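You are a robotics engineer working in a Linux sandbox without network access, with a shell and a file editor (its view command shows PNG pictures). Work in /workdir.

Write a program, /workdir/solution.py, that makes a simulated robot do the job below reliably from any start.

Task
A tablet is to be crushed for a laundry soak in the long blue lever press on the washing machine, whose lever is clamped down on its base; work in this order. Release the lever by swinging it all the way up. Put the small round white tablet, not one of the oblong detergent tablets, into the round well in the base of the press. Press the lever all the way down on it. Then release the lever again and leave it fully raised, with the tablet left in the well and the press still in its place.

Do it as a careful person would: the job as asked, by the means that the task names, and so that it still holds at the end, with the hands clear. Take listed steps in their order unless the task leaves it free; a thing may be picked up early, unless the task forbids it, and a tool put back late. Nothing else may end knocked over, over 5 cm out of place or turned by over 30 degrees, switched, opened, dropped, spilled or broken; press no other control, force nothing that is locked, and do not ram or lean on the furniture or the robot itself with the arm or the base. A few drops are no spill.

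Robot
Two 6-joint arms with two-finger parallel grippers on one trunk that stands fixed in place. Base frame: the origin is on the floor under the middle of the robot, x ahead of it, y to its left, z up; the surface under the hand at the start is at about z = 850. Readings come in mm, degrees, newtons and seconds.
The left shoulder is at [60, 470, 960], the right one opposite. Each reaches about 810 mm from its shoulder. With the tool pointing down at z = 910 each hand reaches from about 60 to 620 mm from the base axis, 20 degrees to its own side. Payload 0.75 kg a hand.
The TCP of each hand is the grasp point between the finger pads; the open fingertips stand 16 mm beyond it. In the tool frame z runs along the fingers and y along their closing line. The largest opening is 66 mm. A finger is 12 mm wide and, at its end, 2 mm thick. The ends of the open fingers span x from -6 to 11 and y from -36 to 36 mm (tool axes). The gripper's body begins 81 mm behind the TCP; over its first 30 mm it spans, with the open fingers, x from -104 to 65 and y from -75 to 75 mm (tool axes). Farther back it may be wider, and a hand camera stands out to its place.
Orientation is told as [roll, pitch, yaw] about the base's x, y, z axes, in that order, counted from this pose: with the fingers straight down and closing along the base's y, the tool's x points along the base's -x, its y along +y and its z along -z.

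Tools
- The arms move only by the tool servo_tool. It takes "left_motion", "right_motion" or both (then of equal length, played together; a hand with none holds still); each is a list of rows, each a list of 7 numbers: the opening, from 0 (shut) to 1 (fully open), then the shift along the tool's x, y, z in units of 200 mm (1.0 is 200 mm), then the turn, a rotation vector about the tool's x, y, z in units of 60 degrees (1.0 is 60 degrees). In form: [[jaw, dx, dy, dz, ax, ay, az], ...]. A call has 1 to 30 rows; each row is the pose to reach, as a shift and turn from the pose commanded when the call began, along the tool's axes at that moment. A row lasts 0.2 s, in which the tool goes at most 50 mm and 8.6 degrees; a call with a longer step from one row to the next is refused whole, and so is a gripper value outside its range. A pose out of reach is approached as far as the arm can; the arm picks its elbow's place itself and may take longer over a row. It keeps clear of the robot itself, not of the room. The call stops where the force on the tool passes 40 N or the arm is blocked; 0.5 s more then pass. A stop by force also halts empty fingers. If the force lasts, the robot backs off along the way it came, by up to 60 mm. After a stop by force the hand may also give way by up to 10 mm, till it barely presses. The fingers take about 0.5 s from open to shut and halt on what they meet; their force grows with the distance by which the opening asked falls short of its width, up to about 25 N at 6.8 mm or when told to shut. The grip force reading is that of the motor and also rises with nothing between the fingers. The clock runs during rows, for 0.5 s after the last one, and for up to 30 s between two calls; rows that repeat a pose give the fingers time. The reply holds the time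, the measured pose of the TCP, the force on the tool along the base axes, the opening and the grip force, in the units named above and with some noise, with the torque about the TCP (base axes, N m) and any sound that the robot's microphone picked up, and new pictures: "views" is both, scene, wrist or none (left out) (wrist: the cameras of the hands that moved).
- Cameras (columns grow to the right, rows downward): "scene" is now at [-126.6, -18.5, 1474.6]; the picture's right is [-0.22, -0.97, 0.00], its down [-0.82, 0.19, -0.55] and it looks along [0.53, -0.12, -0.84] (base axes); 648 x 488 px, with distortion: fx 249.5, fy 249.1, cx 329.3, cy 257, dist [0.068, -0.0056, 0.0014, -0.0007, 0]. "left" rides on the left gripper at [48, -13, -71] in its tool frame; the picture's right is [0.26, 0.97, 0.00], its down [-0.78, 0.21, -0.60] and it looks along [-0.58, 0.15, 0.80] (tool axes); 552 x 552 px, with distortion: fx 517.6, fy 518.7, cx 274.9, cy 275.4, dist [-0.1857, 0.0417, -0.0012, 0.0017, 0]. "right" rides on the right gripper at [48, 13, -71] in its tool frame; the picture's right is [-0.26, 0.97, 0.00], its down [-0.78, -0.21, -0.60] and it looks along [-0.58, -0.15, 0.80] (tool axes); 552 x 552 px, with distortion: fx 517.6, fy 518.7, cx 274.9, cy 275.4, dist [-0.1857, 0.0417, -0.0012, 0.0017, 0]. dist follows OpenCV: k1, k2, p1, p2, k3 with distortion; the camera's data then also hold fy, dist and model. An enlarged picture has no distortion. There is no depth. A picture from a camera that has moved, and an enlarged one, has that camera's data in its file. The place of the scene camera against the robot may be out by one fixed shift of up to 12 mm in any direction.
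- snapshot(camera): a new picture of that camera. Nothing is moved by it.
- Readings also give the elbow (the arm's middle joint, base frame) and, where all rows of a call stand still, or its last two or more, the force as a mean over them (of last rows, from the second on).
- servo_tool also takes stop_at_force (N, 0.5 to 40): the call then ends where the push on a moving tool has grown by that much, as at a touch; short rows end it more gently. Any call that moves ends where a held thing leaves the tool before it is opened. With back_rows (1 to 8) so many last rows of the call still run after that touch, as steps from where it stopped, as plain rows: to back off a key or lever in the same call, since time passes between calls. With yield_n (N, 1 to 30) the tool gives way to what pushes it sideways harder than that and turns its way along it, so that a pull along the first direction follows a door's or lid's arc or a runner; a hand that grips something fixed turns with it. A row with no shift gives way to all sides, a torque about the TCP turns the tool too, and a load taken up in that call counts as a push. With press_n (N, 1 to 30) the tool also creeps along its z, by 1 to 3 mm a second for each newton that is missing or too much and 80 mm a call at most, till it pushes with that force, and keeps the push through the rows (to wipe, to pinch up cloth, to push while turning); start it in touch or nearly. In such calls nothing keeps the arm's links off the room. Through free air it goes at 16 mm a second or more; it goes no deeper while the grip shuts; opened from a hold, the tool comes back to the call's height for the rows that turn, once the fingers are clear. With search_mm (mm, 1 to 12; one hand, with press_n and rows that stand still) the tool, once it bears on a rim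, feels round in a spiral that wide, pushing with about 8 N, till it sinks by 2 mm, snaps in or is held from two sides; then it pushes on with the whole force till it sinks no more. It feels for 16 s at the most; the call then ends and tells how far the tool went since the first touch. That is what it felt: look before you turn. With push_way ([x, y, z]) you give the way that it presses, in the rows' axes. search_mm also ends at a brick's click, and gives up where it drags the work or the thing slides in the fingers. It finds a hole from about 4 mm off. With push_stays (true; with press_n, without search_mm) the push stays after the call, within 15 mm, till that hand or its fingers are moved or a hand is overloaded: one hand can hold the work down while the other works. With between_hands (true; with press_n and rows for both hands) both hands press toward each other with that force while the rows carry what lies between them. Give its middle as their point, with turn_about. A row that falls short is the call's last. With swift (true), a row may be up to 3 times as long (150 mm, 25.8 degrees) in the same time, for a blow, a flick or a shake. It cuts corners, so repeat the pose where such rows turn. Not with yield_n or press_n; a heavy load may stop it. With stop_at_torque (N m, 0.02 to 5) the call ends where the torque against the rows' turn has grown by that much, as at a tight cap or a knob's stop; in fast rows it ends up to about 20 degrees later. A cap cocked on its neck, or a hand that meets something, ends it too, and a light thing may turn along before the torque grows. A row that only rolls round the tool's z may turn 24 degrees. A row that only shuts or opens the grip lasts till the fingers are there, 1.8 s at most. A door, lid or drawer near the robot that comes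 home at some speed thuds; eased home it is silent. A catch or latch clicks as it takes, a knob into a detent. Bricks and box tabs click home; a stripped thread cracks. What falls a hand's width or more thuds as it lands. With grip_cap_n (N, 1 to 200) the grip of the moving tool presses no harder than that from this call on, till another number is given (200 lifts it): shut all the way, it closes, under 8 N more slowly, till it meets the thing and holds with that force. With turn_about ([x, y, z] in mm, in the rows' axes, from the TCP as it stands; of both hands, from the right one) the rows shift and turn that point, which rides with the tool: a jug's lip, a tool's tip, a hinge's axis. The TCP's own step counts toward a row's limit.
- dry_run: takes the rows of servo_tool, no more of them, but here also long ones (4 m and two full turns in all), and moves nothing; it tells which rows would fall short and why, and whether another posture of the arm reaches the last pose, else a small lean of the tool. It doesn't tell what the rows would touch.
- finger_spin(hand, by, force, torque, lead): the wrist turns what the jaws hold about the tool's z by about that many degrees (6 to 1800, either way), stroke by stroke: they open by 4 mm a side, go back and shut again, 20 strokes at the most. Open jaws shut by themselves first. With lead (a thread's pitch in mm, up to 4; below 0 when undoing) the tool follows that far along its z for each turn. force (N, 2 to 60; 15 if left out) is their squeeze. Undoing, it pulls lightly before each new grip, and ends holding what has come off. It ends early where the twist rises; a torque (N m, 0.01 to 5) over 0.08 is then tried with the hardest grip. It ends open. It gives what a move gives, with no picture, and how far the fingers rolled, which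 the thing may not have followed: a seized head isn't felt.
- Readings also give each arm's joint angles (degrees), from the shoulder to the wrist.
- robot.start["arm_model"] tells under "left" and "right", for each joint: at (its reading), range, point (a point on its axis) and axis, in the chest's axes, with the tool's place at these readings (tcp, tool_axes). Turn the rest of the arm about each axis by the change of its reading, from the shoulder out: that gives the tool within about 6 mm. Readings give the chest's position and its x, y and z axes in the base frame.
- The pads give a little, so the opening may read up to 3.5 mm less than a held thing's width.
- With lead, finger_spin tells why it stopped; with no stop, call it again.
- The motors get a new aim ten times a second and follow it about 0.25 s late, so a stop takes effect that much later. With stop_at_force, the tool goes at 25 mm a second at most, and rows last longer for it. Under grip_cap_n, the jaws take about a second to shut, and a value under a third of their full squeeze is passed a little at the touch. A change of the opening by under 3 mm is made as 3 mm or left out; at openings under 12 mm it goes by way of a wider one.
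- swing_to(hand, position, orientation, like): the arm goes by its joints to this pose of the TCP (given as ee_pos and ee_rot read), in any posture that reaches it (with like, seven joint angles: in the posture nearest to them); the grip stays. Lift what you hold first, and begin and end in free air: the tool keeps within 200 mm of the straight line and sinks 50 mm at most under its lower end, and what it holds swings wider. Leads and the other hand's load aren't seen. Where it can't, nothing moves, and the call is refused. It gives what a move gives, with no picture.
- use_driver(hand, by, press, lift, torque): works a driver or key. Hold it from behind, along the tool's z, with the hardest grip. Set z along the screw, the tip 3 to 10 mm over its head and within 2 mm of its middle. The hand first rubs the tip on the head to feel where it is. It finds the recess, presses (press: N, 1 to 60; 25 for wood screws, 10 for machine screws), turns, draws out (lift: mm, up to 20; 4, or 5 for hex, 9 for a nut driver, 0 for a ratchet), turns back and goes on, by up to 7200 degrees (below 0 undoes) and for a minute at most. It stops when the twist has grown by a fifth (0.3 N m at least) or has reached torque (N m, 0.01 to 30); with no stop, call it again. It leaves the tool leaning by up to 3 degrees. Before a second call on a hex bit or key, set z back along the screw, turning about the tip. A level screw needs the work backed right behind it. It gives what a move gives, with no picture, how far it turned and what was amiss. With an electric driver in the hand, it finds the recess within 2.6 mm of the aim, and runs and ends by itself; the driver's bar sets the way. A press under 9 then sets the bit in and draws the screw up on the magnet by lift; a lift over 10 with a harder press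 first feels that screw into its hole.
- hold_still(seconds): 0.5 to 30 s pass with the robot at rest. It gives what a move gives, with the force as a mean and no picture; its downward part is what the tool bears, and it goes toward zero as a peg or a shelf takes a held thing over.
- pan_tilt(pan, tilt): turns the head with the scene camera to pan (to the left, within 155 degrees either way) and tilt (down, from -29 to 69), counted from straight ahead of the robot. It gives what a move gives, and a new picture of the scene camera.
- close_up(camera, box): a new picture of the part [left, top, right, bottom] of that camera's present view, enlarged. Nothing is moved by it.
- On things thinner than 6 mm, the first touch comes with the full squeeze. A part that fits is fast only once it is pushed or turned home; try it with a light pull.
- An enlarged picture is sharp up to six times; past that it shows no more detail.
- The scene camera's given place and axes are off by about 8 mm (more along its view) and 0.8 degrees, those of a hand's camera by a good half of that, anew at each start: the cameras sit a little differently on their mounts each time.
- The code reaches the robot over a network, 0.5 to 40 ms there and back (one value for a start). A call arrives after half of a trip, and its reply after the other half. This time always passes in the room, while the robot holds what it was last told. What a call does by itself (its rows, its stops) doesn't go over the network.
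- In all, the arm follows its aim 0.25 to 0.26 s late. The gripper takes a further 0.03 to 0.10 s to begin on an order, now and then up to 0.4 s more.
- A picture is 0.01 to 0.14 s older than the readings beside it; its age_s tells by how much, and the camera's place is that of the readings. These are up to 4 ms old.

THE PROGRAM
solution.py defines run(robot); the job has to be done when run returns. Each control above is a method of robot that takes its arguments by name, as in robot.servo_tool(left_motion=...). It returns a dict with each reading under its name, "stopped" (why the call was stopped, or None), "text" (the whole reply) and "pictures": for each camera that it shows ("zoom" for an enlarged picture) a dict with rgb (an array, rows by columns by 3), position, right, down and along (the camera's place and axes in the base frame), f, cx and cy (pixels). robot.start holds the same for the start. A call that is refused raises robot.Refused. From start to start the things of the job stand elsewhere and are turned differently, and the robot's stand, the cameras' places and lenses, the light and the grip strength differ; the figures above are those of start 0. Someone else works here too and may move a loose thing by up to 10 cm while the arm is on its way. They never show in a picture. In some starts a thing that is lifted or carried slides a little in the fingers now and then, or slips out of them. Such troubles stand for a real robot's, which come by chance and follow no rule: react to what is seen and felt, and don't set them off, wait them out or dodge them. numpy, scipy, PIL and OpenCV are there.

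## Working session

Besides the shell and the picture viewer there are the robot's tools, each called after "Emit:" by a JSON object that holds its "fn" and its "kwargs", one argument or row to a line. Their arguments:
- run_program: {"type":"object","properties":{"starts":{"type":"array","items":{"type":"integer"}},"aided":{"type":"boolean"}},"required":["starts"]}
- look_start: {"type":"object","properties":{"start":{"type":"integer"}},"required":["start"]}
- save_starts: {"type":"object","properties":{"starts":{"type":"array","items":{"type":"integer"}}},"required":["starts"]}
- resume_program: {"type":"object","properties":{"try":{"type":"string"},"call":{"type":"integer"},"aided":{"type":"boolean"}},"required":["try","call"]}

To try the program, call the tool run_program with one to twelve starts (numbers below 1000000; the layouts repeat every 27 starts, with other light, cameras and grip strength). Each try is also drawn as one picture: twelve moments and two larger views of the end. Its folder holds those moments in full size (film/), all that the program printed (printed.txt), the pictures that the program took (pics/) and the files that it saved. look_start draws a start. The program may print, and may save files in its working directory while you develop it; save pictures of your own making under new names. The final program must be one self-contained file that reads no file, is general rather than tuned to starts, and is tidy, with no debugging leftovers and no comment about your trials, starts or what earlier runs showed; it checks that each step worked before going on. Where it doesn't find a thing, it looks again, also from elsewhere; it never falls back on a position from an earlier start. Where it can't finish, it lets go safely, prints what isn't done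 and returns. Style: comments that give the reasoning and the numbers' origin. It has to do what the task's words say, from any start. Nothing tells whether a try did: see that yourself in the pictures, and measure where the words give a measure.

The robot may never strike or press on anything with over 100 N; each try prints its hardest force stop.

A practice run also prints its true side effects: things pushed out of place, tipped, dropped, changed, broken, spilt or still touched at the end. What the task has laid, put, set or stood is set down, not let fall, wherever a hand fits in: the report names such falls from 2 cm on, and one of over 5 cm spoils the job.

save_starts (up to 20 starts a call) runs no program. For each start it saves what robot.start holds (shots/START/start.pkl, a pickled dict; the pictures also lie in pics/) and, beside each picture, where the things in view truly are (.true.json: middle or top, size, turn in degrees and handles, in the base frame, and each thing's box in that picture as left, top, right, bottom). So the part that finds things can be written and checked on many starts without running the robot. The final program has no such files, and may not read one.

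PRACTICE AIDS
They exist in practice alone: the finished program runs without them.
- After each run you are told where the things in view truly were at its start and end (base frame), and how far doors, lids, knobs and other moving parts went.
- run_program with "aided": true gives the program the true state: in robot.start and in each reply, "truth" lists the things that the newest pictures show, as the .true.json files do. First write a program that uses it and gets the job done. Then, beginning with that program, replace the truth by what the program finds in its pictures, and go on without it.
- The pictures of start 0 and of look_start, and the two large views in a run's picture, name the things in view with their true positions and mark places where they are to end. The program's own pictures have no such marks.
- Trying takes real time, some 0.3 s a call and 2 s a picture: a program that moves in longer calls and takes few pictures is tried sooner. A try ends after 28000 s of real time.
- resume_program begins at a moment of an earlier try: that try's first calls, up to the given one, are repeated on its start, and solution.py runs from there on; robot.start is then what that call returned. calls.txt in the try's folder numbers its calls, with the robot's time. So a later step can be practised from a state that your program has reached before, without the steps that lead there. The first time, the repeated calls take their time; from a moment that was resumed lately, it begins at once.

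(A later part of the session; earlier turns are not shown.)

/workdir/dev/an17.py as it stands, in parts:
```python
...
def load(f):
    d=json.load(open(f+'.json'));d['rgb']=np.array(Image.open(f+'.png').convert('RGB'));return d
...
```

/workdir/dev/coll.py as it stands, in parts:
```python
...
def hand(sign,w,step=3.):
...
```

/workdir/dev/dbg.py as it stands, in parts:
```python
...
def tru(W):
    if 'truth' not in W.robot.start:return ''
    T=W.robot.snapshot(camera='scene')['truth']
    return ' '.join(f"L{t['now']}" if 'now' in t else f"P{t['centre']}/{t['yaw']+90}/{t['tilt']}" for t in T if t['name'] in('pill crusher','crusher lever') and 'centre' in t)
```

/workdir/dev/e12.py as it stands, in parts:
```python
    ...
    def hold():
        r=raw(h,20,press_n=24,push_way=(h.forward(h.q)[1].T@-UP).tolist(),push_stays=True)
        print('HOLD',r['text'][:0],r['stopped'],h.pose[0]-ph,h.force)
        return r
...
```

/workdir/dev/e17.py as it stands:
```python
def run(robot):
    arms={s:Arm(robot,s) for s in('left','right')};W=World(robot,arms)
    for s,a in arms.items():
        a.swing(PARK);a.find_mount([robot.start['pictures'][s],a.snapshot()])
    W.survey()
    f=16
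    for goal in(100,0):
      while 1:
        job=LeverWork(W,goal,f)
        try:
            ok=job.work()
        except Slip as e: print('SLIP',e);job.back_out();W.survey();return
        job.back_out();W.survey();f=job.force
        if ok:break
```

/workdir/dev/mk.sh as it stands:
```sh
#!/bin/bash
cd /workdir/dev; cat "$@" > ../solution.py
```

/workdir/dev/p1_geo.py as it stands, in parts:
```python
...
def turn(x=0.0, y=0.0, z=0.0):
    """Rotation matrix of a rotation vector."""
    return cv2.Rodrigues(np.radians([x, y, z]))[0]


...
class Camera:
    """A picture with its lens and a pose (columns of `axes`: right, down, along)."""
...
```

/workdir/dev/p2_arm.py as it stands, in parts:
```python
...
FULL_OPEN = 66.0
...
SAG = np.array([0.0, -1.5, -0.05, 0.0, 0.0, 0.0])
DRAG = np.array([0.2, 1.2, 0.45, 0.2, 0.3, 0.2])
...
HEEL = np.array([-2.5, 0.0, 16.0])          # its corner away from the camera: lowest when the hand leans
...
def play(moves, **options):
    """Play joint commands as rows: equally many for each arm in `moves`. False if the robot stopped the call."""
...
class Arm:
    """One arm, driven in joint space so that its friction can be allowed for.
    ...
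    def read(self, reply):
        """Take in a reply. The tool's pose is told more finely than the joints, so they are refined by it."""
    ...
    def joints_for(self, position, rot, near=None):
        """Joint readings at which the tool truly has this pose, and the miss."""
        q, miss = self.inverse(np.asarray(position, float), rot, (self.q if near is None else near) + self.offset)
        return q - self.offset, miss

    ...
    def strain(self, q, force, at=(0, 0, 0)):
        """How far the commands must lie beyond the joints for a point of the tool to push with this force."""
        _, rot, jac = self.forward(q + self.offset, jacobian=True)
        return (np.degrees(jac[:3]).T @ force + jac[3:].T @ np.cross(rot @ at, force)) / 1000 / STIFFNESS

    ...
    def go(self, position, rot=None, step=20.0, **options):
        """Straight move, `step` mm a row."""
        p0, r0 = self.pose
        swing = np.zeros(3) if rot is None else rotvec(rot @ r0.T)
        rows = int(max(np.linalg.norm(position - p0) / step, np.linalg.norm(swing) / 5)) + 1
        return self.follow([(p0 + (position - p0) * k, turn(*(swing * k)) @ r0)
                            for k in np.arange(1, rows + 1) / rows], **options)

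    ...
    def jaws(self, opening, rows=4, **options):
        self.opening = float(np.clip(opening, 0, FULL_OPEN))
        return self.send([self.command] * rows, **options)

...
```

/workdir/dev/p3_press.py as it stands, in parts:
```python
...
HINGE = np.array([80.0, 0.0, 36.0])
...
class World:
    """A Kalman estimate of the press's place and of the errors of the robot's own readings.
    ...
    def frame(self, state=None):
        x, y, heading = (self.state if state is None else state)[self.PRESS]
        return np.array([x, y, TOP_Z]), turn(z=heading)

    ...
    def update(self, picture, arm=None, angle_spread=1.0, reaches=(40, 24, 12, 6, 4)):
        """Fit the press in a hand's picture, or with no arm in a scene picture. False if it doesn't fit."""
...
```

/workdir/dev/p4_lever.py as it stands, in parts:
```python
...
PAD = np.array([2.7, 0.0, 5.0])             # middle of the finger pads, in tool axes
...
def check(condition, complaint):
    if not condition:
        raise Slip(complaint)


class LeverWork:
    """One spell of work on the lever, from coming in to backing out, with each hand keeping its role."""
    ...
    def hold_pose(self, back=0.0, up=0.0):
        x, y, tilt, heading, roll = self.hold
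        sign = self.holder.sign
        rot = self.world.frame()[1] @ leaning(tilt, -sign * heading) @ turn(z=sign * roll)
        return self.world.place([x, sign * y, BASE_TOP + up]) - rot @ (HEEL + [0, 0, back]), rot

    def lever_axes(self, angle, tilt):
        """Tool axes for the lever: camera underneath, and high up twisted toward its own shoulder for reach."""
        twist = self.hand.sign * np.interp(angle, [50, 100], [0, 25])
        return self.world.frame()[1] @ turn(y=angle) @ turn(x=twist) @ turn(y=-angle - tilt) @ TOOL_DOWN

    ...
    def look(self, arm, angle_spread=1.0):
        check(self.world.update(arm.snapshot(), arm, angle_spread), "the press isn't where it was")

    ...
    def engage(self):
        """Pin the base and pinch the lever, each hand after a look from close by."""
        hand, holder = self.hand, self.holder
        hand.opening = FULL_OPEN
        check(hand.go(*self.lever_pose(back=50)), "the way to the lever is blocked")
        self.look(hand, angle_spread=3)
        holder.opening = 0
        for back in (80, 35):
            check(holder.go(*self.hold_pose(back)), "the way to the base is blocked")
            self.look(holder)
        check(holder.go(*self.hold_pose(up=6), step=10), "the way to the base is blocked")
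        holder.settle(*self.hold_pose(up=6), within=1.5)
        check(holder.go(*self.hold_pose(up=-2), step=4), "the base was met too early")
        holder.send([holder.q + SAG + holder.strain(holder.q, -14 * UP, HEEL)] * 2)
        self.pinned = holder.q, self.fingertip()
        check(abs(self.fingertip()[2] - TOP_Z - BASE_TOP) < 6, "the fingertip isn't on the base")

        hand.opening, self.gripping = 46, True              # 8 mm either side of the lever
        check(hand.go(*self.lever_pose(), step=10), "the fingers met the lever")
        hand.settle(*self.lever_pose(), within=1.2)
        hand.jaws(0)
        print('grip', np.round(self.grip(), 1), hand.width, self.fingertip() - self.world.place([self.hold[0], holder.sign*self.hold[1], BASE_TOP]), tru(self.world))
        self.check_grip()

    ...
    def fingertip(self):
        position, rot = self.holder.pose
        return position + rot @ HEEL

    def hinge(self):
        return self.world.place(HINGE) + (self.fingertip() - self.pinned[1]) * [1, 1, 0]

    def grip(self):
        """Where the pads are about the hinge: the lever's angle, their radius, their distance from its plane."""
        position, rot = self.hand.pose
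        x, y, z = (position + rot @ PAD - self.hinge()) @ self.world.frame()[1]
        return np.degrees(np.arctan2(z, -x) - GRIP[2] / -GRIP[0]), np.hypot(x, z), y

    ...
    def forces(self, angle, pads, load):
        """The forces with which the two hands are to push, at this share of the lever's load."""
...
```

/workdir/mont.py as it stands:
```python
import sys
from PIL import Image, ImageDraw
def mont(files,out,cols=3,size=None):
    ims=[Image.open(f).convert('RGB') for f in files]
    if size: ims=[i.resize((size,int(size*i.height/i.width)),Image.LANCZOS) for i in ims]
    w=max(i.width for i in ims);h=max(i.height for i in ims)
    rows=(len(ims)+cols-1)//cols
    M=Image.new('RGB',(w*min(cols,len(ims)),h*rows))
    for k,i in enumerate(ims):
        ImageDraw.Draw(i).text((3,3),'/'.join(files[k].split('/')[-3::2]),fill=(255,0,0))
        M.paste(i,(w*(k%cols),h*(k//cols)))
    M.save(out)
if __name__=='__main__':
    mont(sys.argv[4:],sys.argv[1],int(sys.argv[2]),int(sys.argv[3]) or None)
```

Emit:
{"fn": "run_program", "kwargs": {
  "starts": [1],
  "aided": true
}}

```text
start 1: the program ran to its end; ended at 34 s after 23 calls; force stops 0; side effects: none; picture: runs/025_start1/film.png
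truly, at the start (base frame, mm): crusher lever middle [437.0, -5.0, 885.0], turned to 0.0 degrees (shut -100.0, open 0.0); tablet middle [430.0, -125.0, 879.0], turned 90.0 degrees; pill crusher top [470.0, -5.0, 863.0], turned -90.0 degrees; gall soap bar middle [430.0, -125.0, 863.0], turned 90.0 degrees; button middle [450.0, 95.0, 852.0], turned 90.0 degrees; pill crusher middle [440.0, -5.0, 872.0], turned -90.0 degrees; washing machine program dial middle [299.0, -115.0, 776.0], turned to -0.0 degrees (shut 0.0, open 315.0); washing machine soap drawer middle [390.0, 66.0, 770.0], slid to 0.0 (shut 0.0, open 200.0); dosing cup middle [600.0, 135.0, 880.0], turned 90.0 degrees; tumble dryer start button middle [287.0, 255.0, 760.0], slid to -0.0 (shut 0.0, open 2.0); washing machine power button middle [307.0, -270.0, 760.0], slid to -0.0 (shut 0.0, open 2.0); sponge middle [500.0, -330.0, 866.0]; bottle cap middle [700.0, 15.0, 1063.0], turned -90.0 degrees; cleaning cloth middle [468.0, 352.0, 853.0], its own corners [[579.0, 238.0, 854.0], [584.0, 455.0, 853.0], [364.0, 462.0, 854.0], [359.0, 244.0, 853.0]], 100% lying open
truly, at the end (base frame, mm): crusher lever middle [437.0, -5.0, 885.0], turned to 0.0 degrees (shut -100.0, open 0.0); tablet middle [430.0, -125.0, 879.0], turned 90.0 degrees; pill crusher top [470.0, -5.0, 863.0], turned -90.0 degrees; sponge middle [500.0, -330.0, 866.0]; cleaning cloth middle [468.0, 352.0, 853.0], its own corners [[579.0, 238.0, 854.0], [584.0, 455.0, 853.0], [364.0, 462.0, 854.0], [359.0, 244.0, 853.0]], 100% lying open; gall soap bar middle [430.0, -125.0, 863.0], turned 90.0 degrees; button middle [450.0, 95.0, 852.0], turned 90.0 degrees; dosing cup middle [600.0, 135.0, 880.0], turned 90.0 degrees; spray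 bottle trigger middle [807.0, -268.0, 1075.0], turned to -0.0 degrees (shut 0.0, open 20.0); bottle cap middle [700.0, 15.0, 1063.0], turned -90.0 degrees; detergent tablet middle [699.0, -235.0, 861.0], turned 102.0 degrees; washing machine power button middle [307.0, -270.0, 760.0], slid to -0.0 (shut 0.0, open 2.0); tumble dryer start button middle [287.0, 255.0, 760.0], slid to -0.0 (shut 0.0, open 2.0); tumble dryer power button middle [287.0, 360.0, 760.0], slid to -0.0 (shut 0.0, open 2.0); washing machine start button middle [307.0, -375.0, 760.0], slid to -0.0 (shut 0.0, open 2.0); pill crusher middle [440.0, -5.0, 872.0], turned -90.0 degrees
truly, parts that move: crusher lever turns from -100 (shut) to 0 (open) degrees: 0 at the start, 0 to 0 on the way, 0 at the end; washing machine program dial turns from 0 (shut) to 315 (open) degrees: -0 at the start, -0 to -0 on the way, -0 at the end; washing machine soap drawer slides from 0 (shut) to 200 (open) mm: 0 at the start, 0 to 0 on the way, 0 at the end; tumble dryer start button slides from 0 (shut) to 2 (open) mm: -0 at the start, -0 to -0 on the way, -0 at the end; washing machine power button slides from 0 (shut) to 2 (open) mm: -0 at the start, -0 to -0 on the way, -0 at the end; tumble dryer power button slides from 0 (shut) to 2 (open) mm: -0 at the start, -0 to -0 on the way, -0 at the end; washing machine start button slides from 0 (shut) to 2 (open) mm: -0 at the start, -0 to -0 on the way, -0 at the end; spray bottle trigger turns from 0 (shut) to 20 (open) degrees: -0 at the start, -0 to -0 on the way, -0 at the end
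FIT scene ok=True 171/171 zz=6 ang=-0.2 press=[438.2 -13.2  -0.3]
FIT right ok=True 158/166 zz=1 ang=-0.7 press=[436.7  -9.4  -0.5]
FIT right ok=True 180/192 zz=5 ang=0.1 press=[438.2  -8.4  -0.3]
FIT left ok=False 23/54 zz=1 ang=-0.0 press=[438.2  -8.4  -0.3]
SLIP the press isn't where it was
FIT scene ok=True 170/171 zz=0 ang=0.1 press=[438.1  -8.6  -0.2]
```

View /workdir/runs/025_start1/fit_04_left.png

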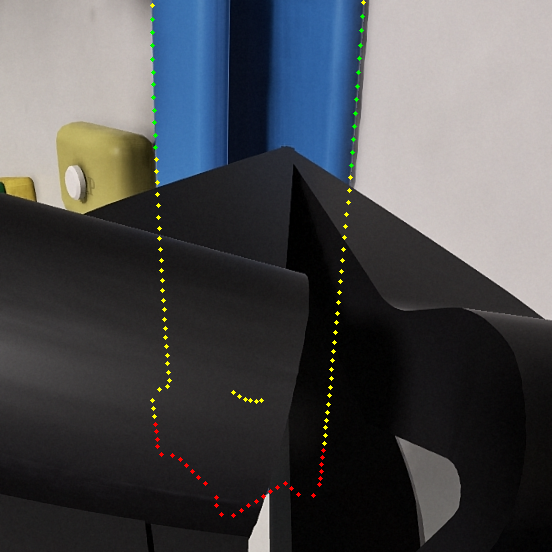

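```bash
cd /workdir/dev; python3 - <<'E'
s=open('p4_lever.py').read()
s=s.replace('''        holder.opening = 0
        for back in (80, 35):
            check(holder.go(*self.hold_pose(back)), "the way to the base is blocked")
            self.look(holder)
''','''        holder.opening = FULL_OPEN          # shut, the fingers fill the picture
        for back in (80, 42):
            check(holder.go(*self.hold_pose(back)), "the way to the base is blocked")
            self.look(holder)
        holder.jaws(0, rows=2)
''')
open('p4_lever.py','w').write(s)
E
./mk.sh p1_geo.py p2_arm.py p3_press.py p4_lever.py dbg.py e17.py
```

```text
(no output)
```

Emit:
{"fn": "run_program", "kwargs": {
  "starts": [1],
  "aided": true
}}

```text
start 1: the program ran to its end; ended at 152 s after 103 calls; force stops 0; side effects: pill crusher was pushed out of place; picture: runs/026_start1/film.png
truly, at the start (base frame, mm): crusher lever middle [437.0, -5.0, 885.0], turned to 0.0 degrees (shut -100.0, open 0.0); tablet middle [430.0, -125.0, 879.0], turned 90.0 degrees; pill crusher top [470.0, -5.0, 863.0], turned -90.0 degrees; gall soap bar middle [430.0, -125.0, 863.0], turned 90.0 degrees; button middle [450.0, 95.0, 852.0], turned 90.0 degrees; pill crusher middle [440.0, -5.0, 872.0], turned -90.0 degrees; washing machine program dial middle [299.0, -115.0, 776.0], turned to -0.0 degrees (shut 0.0, open 315.0); washing machine soap drawer middle [390.0, 66.0, 770.0], slid to 0.0 (shut 0.0, open 200.0); dosing cup middle [600.0, 135.0, 880.0], turned 90.0 degrees; tumble dryer start button middle [287.0, 255.0, 760.0], slid to -0.0 (shut 0.0, open 2.0); washing machine power button middle [307.0, -270.0, 760.0], slid to -0.0 (shut 0.0, open 2.0); sponge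 middle [500.0, -330.0, 866.0]; bottle cap middle [700.0, 15.0, 1063.0], turned -90.0 degrees; cleaning cloth middle [468.0, 352.0, 853.0], its own corners [[579.0, 238.0, 854.0], [584.0, 455.0, 853.0], [364.0, 462.0, 854.0], [359.0, 244.0, 853.0]], 100% lying open
truly, at the end (base frame, mm): crusher lever middle [529.0, 8.0, 957.0], turned to -59.5 degrees (shut -100.0, open 0.0); tablet middle [435.0, -132.0, 879.0], turned 90.0 degrees; pill crusher top [522.0, 5.0, 863.0], turned -67.0 degrees; sponge middle [500.0, -330.0, 866.0]; cleaning cloth middle [468.0, 352.0, 853.0], its own corners [[579.0, 238.0, 854.0], [584.0, 455.0, 853.0], [364.0, 462.0, 854.0], [359.0, 244.0, 853.0]], 100% lying open; gall soap bar middle [436.0, -134.0, 863.0], turned 90.0 degrees; button middle [450.0, 95.0, 852.0], turned 90.0 degrees; dosing cup middle [600.0, 135.0, 880.0], turned 90.0 degrees; spray bottle trigger middle [807.0, -268.0, 1075.0], turned to -0.0 degrees (shut 0.0, open 20.0); bottle cap middle [700.0, 15.0, 1063.0], turned -90.0 degrees; detergent tablet middle [699.0, -235.0, 861.0], turned 102.0 degrees; washing machine power button middle [307.0, -270.0, 760.0], slid to -0.0 (shut 0.0, open 2.0); tumble dryer start button middle [287.0, 255.0, 760.0], slid to -0.0 (shut 0.0, open 2.0); tumble dryer power button middle [287.0, 360.0, 760.0], slid to -0.0 (shut 0.0, open 2.0); washing machine start button middle [307.0, -375.0, 760.0], slid to -0.0 (shut 0.0, open 2.0); detergent tablet middle [699.0, -175.0, 861.0], turned 108.0 degrees
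truly, parts that move: crusher lever turns from -100 (shut) to 0 (open) degrees: 0 at the start, -59.5 to 0 on the way, -59.5 at the end; washing machine program dial turns from 0 (shut) to 315 (open) degrees: -0 at the start, -0 to -0 on the way, -0 at the end; washing machine soap drawer slides from 0 (shut) to 200 (open) mm: 0 at the start, 0 to 0 on the way, 0 at the end; tumble dryer start button slides from 0 (shut) to 2 (open) mm: -0 at the start, -0 to -0 on the way, -0 at the end; washing machine power button slides from 0 (shut) to 2 (open) mm: -0 at the start, -0 to -0 on the way, -0 at the end; tumble dryer power button slides from 0 (shut) to 2 (open) mm: -0 at the start, -0 to -0 on the way, -0 at the end; washing machine start button slides from 0 (shut) to 2 (open) mm: -0 at the start, -0 to -0 on the way, -0 at the end; spray bottle trigger turns from 0 (shut) to 20 (open) degrees: -0 at the start, -0 to -0 on the way, -0 at the end
FIT scene ok=True 171/171 zz=6 ang=-0.2 press=[438.2 -13.2  -0.3]
FIT right ok=True 158/164 zz=1 ang=-0.6 press=[436.8  -9.   -0.5]
FIT right ok=True 180/191 zz=6 ang=0.1 press=[438.6  -7.8  -0.2]
FIT left ok=True 111/118 zz=1 ang=-0.1 press=[437.7  -6.2   0.1]
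FIT left ok=True 79/107 zz=3 ang=0.2 press=[436.   -4.9   0.2]
grip [  0.1 176.5  -0.2] 29.6 [-1.2  2.3  0.5] L-0.0 P[440.0, -5.0, 872.0]/0.0/0
f=16.0 down=20 aim=12.6 at=[ 11.  175.9  -1.9] [4.2 5.2 2.9] w=29.4 | H [-0.7 -0.3 -0.2] [-9.3  4.2 16.1] L-10.8 P[440.0, -5.0, 872.0]/2.0/0
f=17.8 down=22 aim=18.0 at=[ 17.5 176.6  -1.9] [4.7 4.9 5.1] w=29.8 | H [ 0.6 -0.  -0.2] [-4.   0.5 20.5] L-17.0 P[441.0, -5.0, 872.0]/2.0/0
f=18.3 down=23 aim=25.0 at=[ 25.3 177.1  -1.9] [3.7 7.1 6. ] w=29.4 | H [ 0.9 -0.  -0.3] [ 3.7 -3.6 22. ] L-24.5 P[442.0, -5.0, 872.0]/2.0/0
FIT right ok=True 124/162 zz=5 ang=24.5 press=[436.4  -4.5   2.7]
FIT left ok=True 63/67 zz=1 ang=24.4 press=[436.2  -4.2   2.8]
FIT left ok=True 55/58 zz=0 ang=24.4 press=[436.1  -4.1   2.8]
grip [ 24.2 176.2   0.5] 29.6 [-0.1  1.  -0.1] L-24.0 P[441.0, -5.0, 872.0]/2.0/0
f=18.0 down=24 aim=36.9 at=[ 35.7 175.4   0.2] [ 1.2 -2.7  4.4] w=29.6 | H [ 0.6 -0.7 -0.2] [ 1.8 -3.2 22.2] L-34.8 P[443.0, -4.0, 872.0]/4.0/0
f=19.3 down=26 aim=48.8 at=[ 47.7 175.5   1.2] [3.3 6.1 5. ] w=29.4 | H [ 0.7 -1.4 -0.3] [ 3.4 -7.  23.7] L-46.4 P[444.0, -4.0, 872.0]/5.0/0
f=20.6 down=27 aim=54.8 at=[ 55.3 175.6   2.3] [5.6 6.6 7.5] w=29.3 | H [ 0.  -1.7 -0.2] [-1.1 -3.3 22.1] L-53.2 P[444.0, -4.0, 872.0]/5.0/0
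f=20.1 down=27 aim=62.0 at=[ 61.4 175.2   3.2] [0.9 1.  6.2] w=29.4 | H [-0.9 -2.6 -0.2] [  8.1 -11.2  24.9] L-57.9 P[447.0, -5.0, 873.0]/6.0/0
FIT right ok=True 36/37 zz=13 ang=58.7 press=[439.2  -4.5   7.2]
FIT left ok=True 56/57 zz=2 ang=58.7 press=[440.7  -4.8   7. ]
FIT left ok=True 52/57 zz=0 ang=58.7 press=[440.7  -4.9   6.9]
grip [ 58.9 176.7   1.5] 30.1 [-1.9  1.8  0.2] L-57.4 P[446.0, -5.0, 872.0]/6.0/0
f=20.8 down=24 aim=69.1 at=[ 72.3 167.4  -0.6] [4.  3.9 3.5] w=29.3 | H [-12.8  -0.3 -11.9] [-4.5 -4.2 15.6] L-59.5 P[470.0, -10.0, 875.0]/16.0/3
f=17.2 down=19 aim=81.5 at=[ 81.1 162.6  -2.4] [1.9 0.4 5.2] w=29.6 | H [-12.8  -0.4 -11.8] [-3.5 -1.9  8.8] L-59.5 P[494.0, -6.0, 874.0]/23.0/2
SLIP the press or the grip has slid
FIT scene ok=True 152/246 zz=7 ang=80.6 press=[494.   -6.2  23.3]
```

```bash
cd /workdir; python3 mont.py /tmp/m.png 4 400 runs/026_start1/fit_0[6-9]*.png runs/026_start1/fit_1*; ls runs/026_start1/pics | grep png | tail -12
```

```text
065_scene.png
067_scene.png
069_scene.png
077_right.png
080_left.png
082_left.png
097_scene.png
099_scene.png
101_scene.png
115_scene.png
116_zoom.png
117_zoom.png
```

View /tmp/m.png

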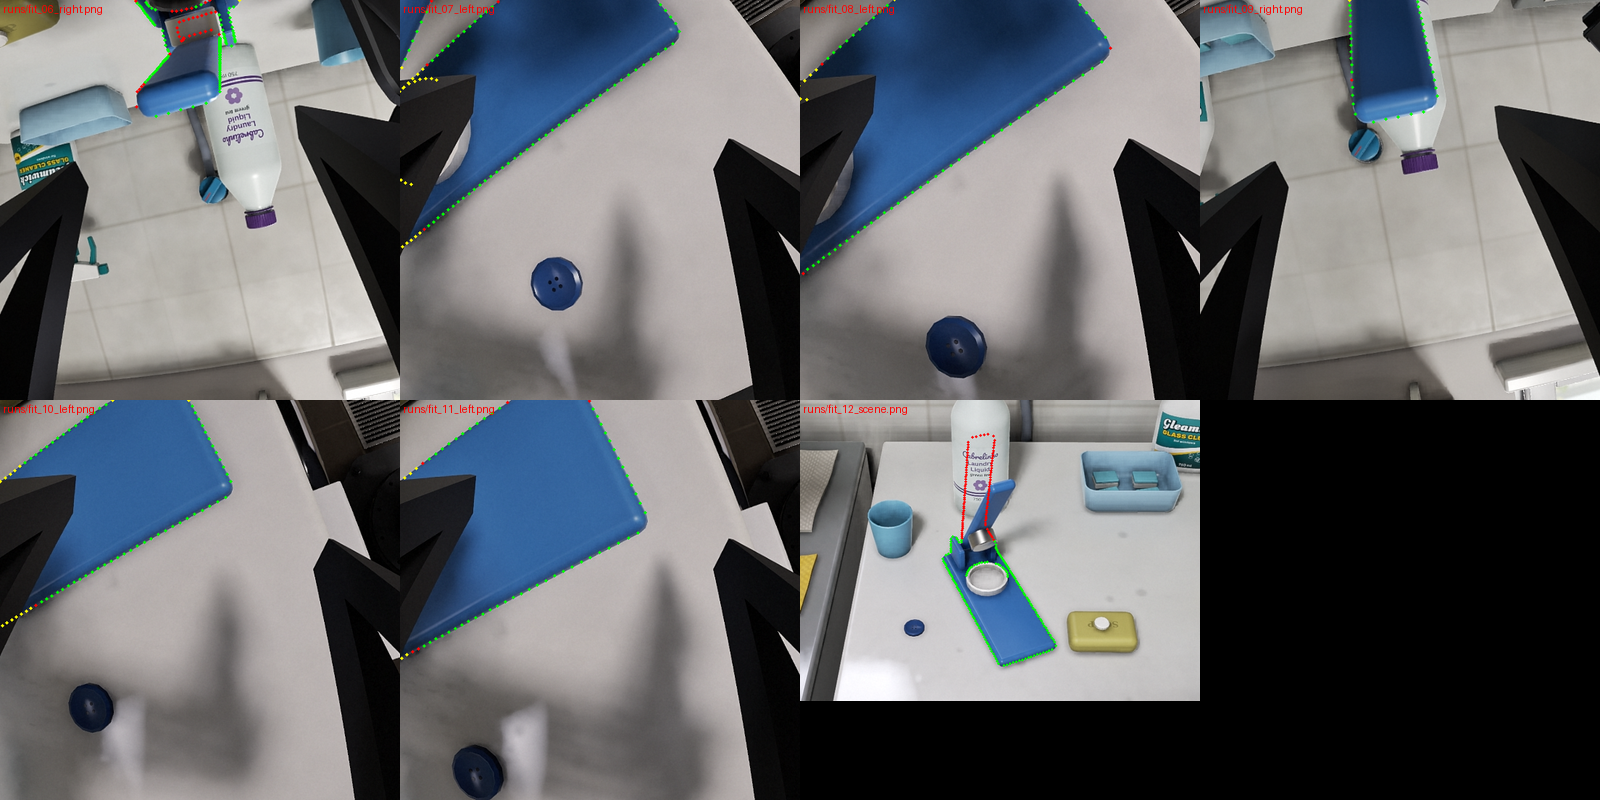

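```bash
cd /workdir/dev; cat >> dbg.py <<'E'
class Counted:
    def __init__(s,r,n=0): s.__dict__.update(r=r,n=n,start=r.start,Refused=r.Refused)
    def __getattr__(s,k):
        if k.startswith('__'):raise AttributeError(k)
        f=getattr(s.r,k)
        def g(**a):
            out=f(**a);s.n+=1;return out
        return g
def _plain(o):
    d={k:v for k,v in o.__dict__.items() if k not in('robot','arms','world','hand','holder','reply','debug','exits','mount')}
    if 'mount' in o.__dict__:d['mount']=dict(o.mount.__dict__)
    return d
def save_state(W,job=None,tag=''):
    n=W.robot.n
    pickle.dump(dict(W=_plain(W),arms={s:_plain(a) for s,a in W.arms.items()},job=job and dict(_plain(job),_hand=job.hand.side,_holder=job.holder.side,_exits={a.side:v for a,v in job.exits.items()})),open(f'state_{n}.pkl','wb'))
    print(f'[state {n} {tag}]',end=' ')
def load_state(robot,run,n):
    d=pickle.load(open(f'/workdir/runs/{run}/state_{n}.pkl','rb'));robot=Counted(robot,n);arms={}
    for s in d['arms']:
        a=arms[s]=Arm.__new__(Arm);a.__dict__.update(d['arms'][s]);a.robot=robot;a.reply=robot.start
        m=Camera.__new__(Camera);m.__dict__.update(a.mount);a.mount=m
    W=World.__new__(World);W.__dict__.update(d['W']);W.robot=robot;W.arms=arms;job=None
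    if d['job']:
        job=LeverWork.__new__(LeverWork);job.__dict__.update(d['job']);job.world=W;job.hand=arms[job._hand];job.holder=arms[job._holder];job.exits={arms[s]:v for s,v in job._exits.items()}
    return W,job
_eng=LeverWork.engage
def _engage(self):
    save_state(self.world,self,'pre-engage');_eng(self);save_state(self.world,self,'engaged')
LeverWork.engage=_engage
E
sed -i 's/^def run(robot):/def run(robot):\n    robot=Counted(robot)/' e17.py
python3 - <<'E'
s=open('e17.py').read()
s=s.replace("    f=16\n","""    f=16
    _st=LeverWork.stroke
    def st(self,aim):
        if self.world.angle>50 and self.hold[0]<-80:raise SystemExit
        _st(self,aim)
    LeverWork.stroke=st
""").replace("except Slip as e:","except SystemExit:return\n        except Slip as e:")
open('e18.py','w').write(s)
E
./mk.sh p1_geo.py p2_arm.py p3_press.py p4_lever.py dbg.py e18.py
```

```text
(no output)
```

Emit:
{"fn": "run_program", "kwargs": {
  "starts": [1],
  "aided": true
}}

```text
start 1: the program ran to its end; ended at 123 s after 86 calls; force stops 0; side effects: pill crusher is still touched; crusher lever is still touched; picture: runs/027_start1/film.png
truly, at the start (base frame, mm): crusher lever middle [437.0, -5.0, 885.0], turned to 0.0 degrees (shut -100.0, open 0.0); tablet middle [430.0, -125.0, 879.0], turned 90.0 degrees; pill crusher top [470.0, -5.0, 863.0], turned -90.0 degrees; gall soap bar middle [430.0, -125.0, 863.0], turned 90.0 degrees; button middle [450.0, 95.0, 852.0], turned 90.0 degrees; pill crusher middle [440.0, -5.0, 872.0], turned -90.0 degrees; washing machine program dial middle [299.0, -115.0, 776.0], turned to -0.0 degrees (shut 0.0, open 315.0); washing machine soap drawer middle [390.0, 66.0, 770.0], slid to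 0.0 (shut 0.0, open 200.0); dosing cup middle [600.0, 135.0, 880.0], turned 90.0 degrees; tumble dryer start button middle [287.0, 255.0, 760.0], slid to -0.0 (shut 0.0, open 2.0); washing machine power button middle [307.0, -270.0, 760.0], slid to -0.0 (shut 0.0, open 2.0); sponge middle [500.0, -330.0, 866.0]; bottle cap middle [700.0, 15.0, 1063.0], turned -90.0 degrees; cleaning cloth middle [468.0, 352.0, 853.0], its own corners [[579.0, 238.0, 854.0], [584.0, 455.0, 853.0], [364.0, 462.0, 854.0], [359.0, 244.0, 853.0]], 100% lying open
truly, at the end (base frame, mm): crusher lever middle [482.0, 0.0, 954.0], turned to -55.9 degrees (shut -100.0, open 0.0); tablet middle [430.0, -125.0, 879.0], turned 90.0 degrees; pill crusher top [479.0, -1.0, 863.0], turned -84.0 degrees; pill crusher middle [450.0, -4.0, 872.0], turned -84.0 degrees; washing machine soap drawer middle [390.0, 66.0, 770.0], slid to 0.0 (shut 0.0, open 200.0); button middle [450.0, 95.0, 852.0], turned 90.0 degrees; gall soap bar middle [430.0, -125.0, 863.0], turned 90.0 degrees; washing machine program dial middle [299.0, -115.0, 776.0], turned to -0.0 degrees (shut 0.0, open 315.0); bottle cap middle [700.0, 15.0, 1063.0], turned -90.0 degrees; dosing cup middle [600.0, 135.0, 880.0], turned 90.0 degrees; tumble dryer start button middle [287.0, 255.0, 760.0], slid to -0.0 (shut 0.0, open 2.0); laundry liquid bottle middle [700.0, 15.0, 959.0], turned -90.0 degrees; washing machine power button middle [307.0, -270.0, 760.0], slid to -0.0 (shut 0.0, open 2.0); cleaning cloth middle [468.0, 352.0, 853.0], its own corners [[579.0, 238.0, 854.0], [584.0, 455.0, 853.0], [364.0, 462.0, 854.0], [359.0, 244.0, 853.0]], 100% lying open; tumble dryer power button middle [287.0, 360.0, 760.0], slid to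 -0.0 (shut 0.0, open 2.0); tablet tub middle [720.0, -205.0, 872.0], turned 90.0 degrees
truly, parts that move: crusher lever turns from -100 (shut) to 0 (open) degrees: 0 at the start, -56.4 to 0 on the way, -55.9 at the end; washing machine program dial turns from 0 (shut) to 315 (open) degrees: -0 at the start, -0 to -0 on the way, -0 at the end; washing machine soap drawer slides from 0 (shut) to 200 (open) mm: 0 at the start, 0 to 0 on the way, 0 at the end; tumble dryer start button slides from 0 (shut) to 2 (open) mm: -0 at the start, -0 to -0 on the way, -0 at the end; washing machine power button slides from 0 (shut) to 2 (open) mm: -0 at the start, -0 to -0 on the way, -0 at the end; tumble dryer power button slides from 0 (shut) to 2 (open) mm: -0 at the start, -0 to -0 on the way, -0 at the end; washing machine start button slides from 0 (shut) to 2 (open) mm: -0 at the start, -0 to -0 on the way, -0 at the end; spray bottle trigger turns from 0 (shut) to 20 (open) degrees: -0 at the start, -0 to -0 on the way, -0 at the end
FIT scene ok=True 171/171 zz=6 ang=-0.2 press=[438.3 -13.2  -0.3]
FIT right ok=True 160/166 zz=1 ang=-0.7 press=[437.   -9.   -0.5]
[state 10 pre-engage] FIT right ok=True 179/192 zz=5 ang=0.1 press=[438.5  -7.9  -0.2]
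FIT left ok=True 112/118 zz=1 ang=-0.1 press=[437.7  -6.2   0. ]
FIT left ok=True 78/105 zz=3 ang=0.3 press=[435.9  -4.9   0.2]
grip [  0.7 175.3   0.4] 29.6 [-0.1  1.5  0.7] L-0.1 P[440.0, -5.0, 872.0]/0.0/0
[state 32 engaged] f=16.0 down=20 aim=12.6 at=[ 10.4 175.   -2. ] [4.4 4.9 0.9] w=29.6 | H [0.7 0.2 0.1] [ 2.7 -2.7 19.6] L-9.5 P[441.0, -5.0, 872.0]/2.0/0
f=18.4 down=23 aim=17.7 at=[ 17.7 175.8  -1.9] [0.7 3.8 8.2] w=29.4 | H [ 1.2  0.3 -0.1] [ 0.9 -1.3 22.4] L-16.6 P[441.0, -5.0, 872.0]/2.0/0
f=18.4 down=23 aim=25.0 at=[ 26.2 174.7  -3.4] [2.6 2.9 8. ] w=27.5 | H [ 0.4  0.3 -0.1] [-4.2  0.  20.9] L-21.1 P[445.0, -5.0, 872.0]/2.0/0
[state 43 pre-engage] FIT right ok=True 131/159 zz=8 ang=20.8 press=[438.5  -4.4   2.7]
FIT left ok=True 64/66 zz=1 ang=21.0 press=[438.4  -4.3   2.8]
FIT left ok=True 53/59 zz=0 ang=20.9 press=[438.3  -4.2   2.8]
grip [ 21.  176.1   0.7] 29.8 [-0.1 -0.2  0.5] L-20.0 P[445.0, -5.0, 873.0]/2.0/1
[state 59 engaged] f=17.1 down=22 aim=31.2 at=[ 29.5 176.3  -1.3] [-1.1 -3.6  4.9] w=29.4 | H [ 1.8 -0.4 -0.2] [  9.9 -12.   21.7] L-27.5 P[447.0, -5.0, 873.0]/4.0/0
f=19.0 down=25 aim=40.3 at=[ 40.4 177.9  -0.5] [3.  3.6 7.5] w=29.4 | H [ 1.5 -0.2 -0.3] [ 6.8 -6.9 23.7] L-37.3 P[447.0, -4.0, 872.0]/4.0/0
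f=18.9 down=26 aim=51.2 at=[ 50.6 179.1   0.5] [0.2 0.6 7.7] w=29.1 | H [ 1.7 -0.1 -0.4] [ 1.9 -4.  22.1] L-47.2 P[447.0, -4.0, 872.0]/4.0/0
f=19.5 down=27 aim=62.0 at=[ 61.2 178.6   2.5] [4.8 6.5 6.9] w=28.6 | H [ 1.4 -0.7 -0.3] [-4.2 -1.3 21.5] L-56.4 P[450.0, -4.0, 872.0]/6.0/0
[state 72 pre-engage] FIT right ok=True 34/34 zz=11 ang=57.2 press=[443.1  -3.    6.9]
FIT left ok=True 56/58 zz=1 ang=57.2 press=[444.2  -3.5   6.3]
FIT left ok=True 51/55 zz=0 ang=57.2 press=[444.1  -3.6   6.3]
grip [ 56.9 176.6   1.3] 29.8 [-1.3  0.4  0.4] L-55.9 P[450.0, -4.0, 872.0]/6.0/0
[state 86 engaged]
```

```bash
cd /workdir/dev; cat > e19.py <<'E'
def run(robot):
    W,job=load_state(robot,'027_start1',86);hand,holder=job.hand,job.holder
    centre,(first,radius,aside),rot=job.hinge(),job.grip(),W.frame()[1]
    tilt=job.tilt;q=hand.q;lag=np.zeros(6)
    for f in (0,8,12,15,18,20,22,24,26):
        cm=[];hs=[];ang=job.grip()[0];ang=first
        for k in range(3):
            tilt+=0.8
            spoke=turn(y=ang)@[-radius,aside,1];axes=job.lever_axes(ang,tilt)
            ahead,_=hand.joints_for(centre+rot@spoke-axes@PAD,axes,q)
            job.force=21;push,pressing=job.forces(ang,HINGE+spoke,f/21)
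            lag,q=np.clip(lag+10*(ahead-q),-DRAG,DRAG),ahead
            cm.append(q+SAG+lag+hand.strain(q,push,PAD));hs.append(job.pinned[0]+SAG+holder.strain(job.pinned[0],pressing,HEEL))
        ok=play({hand:cm,holder:hs})
        print(f,np.round(job.grip(),1),hand.force,'| H',job.fingertip()-job.pinned[1],holder.force,'dq',holder.q-job.pinned[0],tru(W))
        if not ok or abs(job.fingertip()-job.pinned[1]).max()>6:break
    robot.pan_tilt(pan=120,tilt=0)
E
./mk.sh p1_geo.py p2_arm.py p3_press.py p4_lever.py dbg.py e19.py; tail -3 ../runs/027_start1/calls.txt
```

```text
84 121.3 s servo_tool
85 122.9 s servo_tool
86 122.9 s snapshot
```

Emit:
{"fn": "resume_program", "kwargs": {
  "try": "027_start1",
  "call": 86,
  "aided": true
}}

```text
start 1: the program ran to its end; ended at 136 s after 19 calls; force stops 0; side effects: pill crusher is still touched; crusher lever is still touched; picture: runs/028_start1/film.png
truly, at the start (base frame, mm): crusher lever middle [437.0, -5.0, 885.0], turned to 0.0 degrees (shut -100.0, open 0.0); tablet middle [430.0, -125.0, 879.0], turned 90.0 degrees; pill crusher top [470.0, -5.0, 863.0], turned -90.0 degrees; gall soap bar middle [430.0, -125.0, 863.0], turned 90.0 degrees; button middle [450.0, 95.0, 852.0], turned 90.0 degrees; pill crusher middle [440.0, -5.0, 872.0], turned -90.0 degrees; washing machine program dial middle [299.0, -115.0, 776.0], turned to -0.0 degrees (shut 0.0, open 315.0); washing machine soap drawer middle [390.0, 66.0, 770.0], slid to 0.0 (shut 0.0, open 200.0); dosing cup middle [600.0, 135.0, 880.0], turned 90.0 degrees; tumble dryer start button middle [287.0, 255.0, 760.0], slid to -0.0 (shut 0.0, open 2.0); washing machine power button middle [307.0, -270.0, 760.0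], slid to -0.0 (shut 0.0, open 2.0); sponge middle [500.0, -330.0, 866.0]; bottle cap middle [700.0, 15.0, 1063.0], turned -90.0 degrees; cleaning cloth middle [468.0, 352.0, 853.0], its own corners [[579.0, 238.0, 854.0], [584.0, 455.0, 853.0], [364.0, 462.0, 854.0], [359.0, 244.0, 853.0]], 100% lying open
truly, at the end (base frame, mm): crusher lever middle [488.0, -2.0, 955.0], turned to -57.4 degrees (shut -100.0, open 0.0); pill crusher top [483.0, -2.0, 863.0], turned -82.0 degrees; pill crusher middle [453.0, -7.0, 872.0], turned -82.0 degrees; washing machine soap drawer middle [390.0, 66.0, 770.0], slid to 0.0 (shut 0.0, open 200.0); button middle [450.0, 95.0, 852.0], turned 90.0 degrees; dosing cup middle [600.0, 135.0, 880.0], turned 90.0 degrees; tumble dryer start button middle [287.0, 255.0, 760.0], slid to -0.0 (shut 0.0, open 2.0); laundry liquid bottle middle [700.0, 15.0, 959.0], turned -90.0 degrees; cleaning cloth middle [468.0, 352.0, 853.0], its own corners [[579.0, 238.0, 854.0], [584.0, 455.0, 853.0], [364.0, 462.0, 854.0], [359.0, 244.0, 853.0]], 100% lying open; tumble dryer power button middle [287.0, 360.0, 760.0], slid to -0.0 (shut 0.0, open 2.0); washer tap middle [833.0, -50.0, 1020.0], turned to 90.0 degrees (shut 0.0, open 90.0)
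truly, parts that move: crusher lever turns from -100 (shut) to 0 (open) degrees: 0 at the start, -57.4 to 0 on the way, -57.4 at the end; washing machine program dial turns from 0 (shut) to 315 (open) degrees: -0 at the start, -0 to -0 on the way, -0 at the end; washing machine soap drawer slides from 0 (shut) to 200 (open) mm: 0 at the start, 0 to 0 on the way, 0 at the end; tumble dryer start button slides from 0 (shut) to 2 (open) mm: -0 at the start, -0 to -0 on the way, -0 at the end; washing machine power button slides from 0 (shut) to 2 (open) mm: -0 at the start, -0 to -0 on the way, -0 at the end; tumble dryer power button slides from 0 (shut) to 2 (open) mm: -0 at the start, -0 to -0 on the way, -0 at the end; washing machine start button slides from 0 (shut) to 2 (open) mm: -0 at the start, -0 to -0 on the way, -0 at the end; washer tap turns from 0 (shut) to 90 (open) degrees: 90 at the start, 90 to 90 on the way, 90 at the end
0 [ 57.2 176.    0.7] [10.7 20.8  5.2] | H [-0.7 -0.1 -0.2] [ 5.9 -4.3 23.5] dq [ 0.1 -0.1  0.3  0.2 -0.4 -0. ] L-55.9 P[450.0, -4.0, 872.0]/6.0/0
8 [ 57.2 176.2   0.9] [ 7.  24.4 -5.1] | H [-1.  -0.2 -0.1] [12.2 -7.3 22.9] dq [ 0.2 -0.1  0.3  0.  -0.4  0.3] L-55.9 P[449.0, -3.0, 872.0]/6.0/0
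12 [ 57.3 176.4   0.9] [ 1.6 27.5 -6.3] | H [-0.9 -0.4 -0.1] [ 8.6  0.  21.5] dq [ 0.2 -0.1  0.3  0.2 -0.5  0.2] L-55.9 P[449.0, -4.0, 872.0]/6.0/0
15 [ 57.5 176.6   0.9] [-3.9 16.3 -9.9] | H [-1.2 -0.6 -0.1] [ 6.8  2.4 18.8] dq [ 0.2 -0.1  0.3  0.2 -0.5  0.1] L-55.9 P[449.0, -4.0, 873.0]/6.0/0
18 [ 57.7 177.    0.7] [-8.9  4.8 -9.1] | H [-1.2 -1.   0.1] [10.4  2.  19. ] dq [ 0.3 -0.1  0.2 -0.1 -0.5  0.6] L-56.0 P[449.0, -4.0, 873.0]/6.0/0
20 [ 58.7 176.5   1.4] [-11.6   6.5  -4.5] | H [-1.5 -1.3 -0.1] [13.  -0.1 19.8] dq [ 0.4 -0.1  0.2  0.1 -0.6  0.4] L-56.3 P[451.0, -4.0, 872.0]/7.0/0
22 [ 59.3 175.8   0.8] [-10.6   5.8  -5.5] | H [-2.4 -1.9  0.1] [11.3  1.7 19.5] dq [ 0.5 -0.1  0.2 -0.2 -0.5  0.5] L-56.4 P[452.0, -4.0, 872.0]/7.0/0
24 [ 60.8 174.5   0.4] [-10.6   6.4  -6.7] | H [-5.7 -3.3  0. ] [ 6.7  5.4 18.7] dq [ 0.7 -0.1  0.  -0.4 -0.1  0.7] L-56.8 P[452.0, -6.0, 872.0]/8.0/0
26 [ 61.9 174.1   0.1] [-13.4   6.5  -7.3] | H [-6.7 -3.9  0.1] [10.7  3.6 19.1] dq [ 0.8 -0.1  0.  -0.2 -0.1  0.5] L-57.3 P[453.0, -7.0, 872.0]/8.0/0
```

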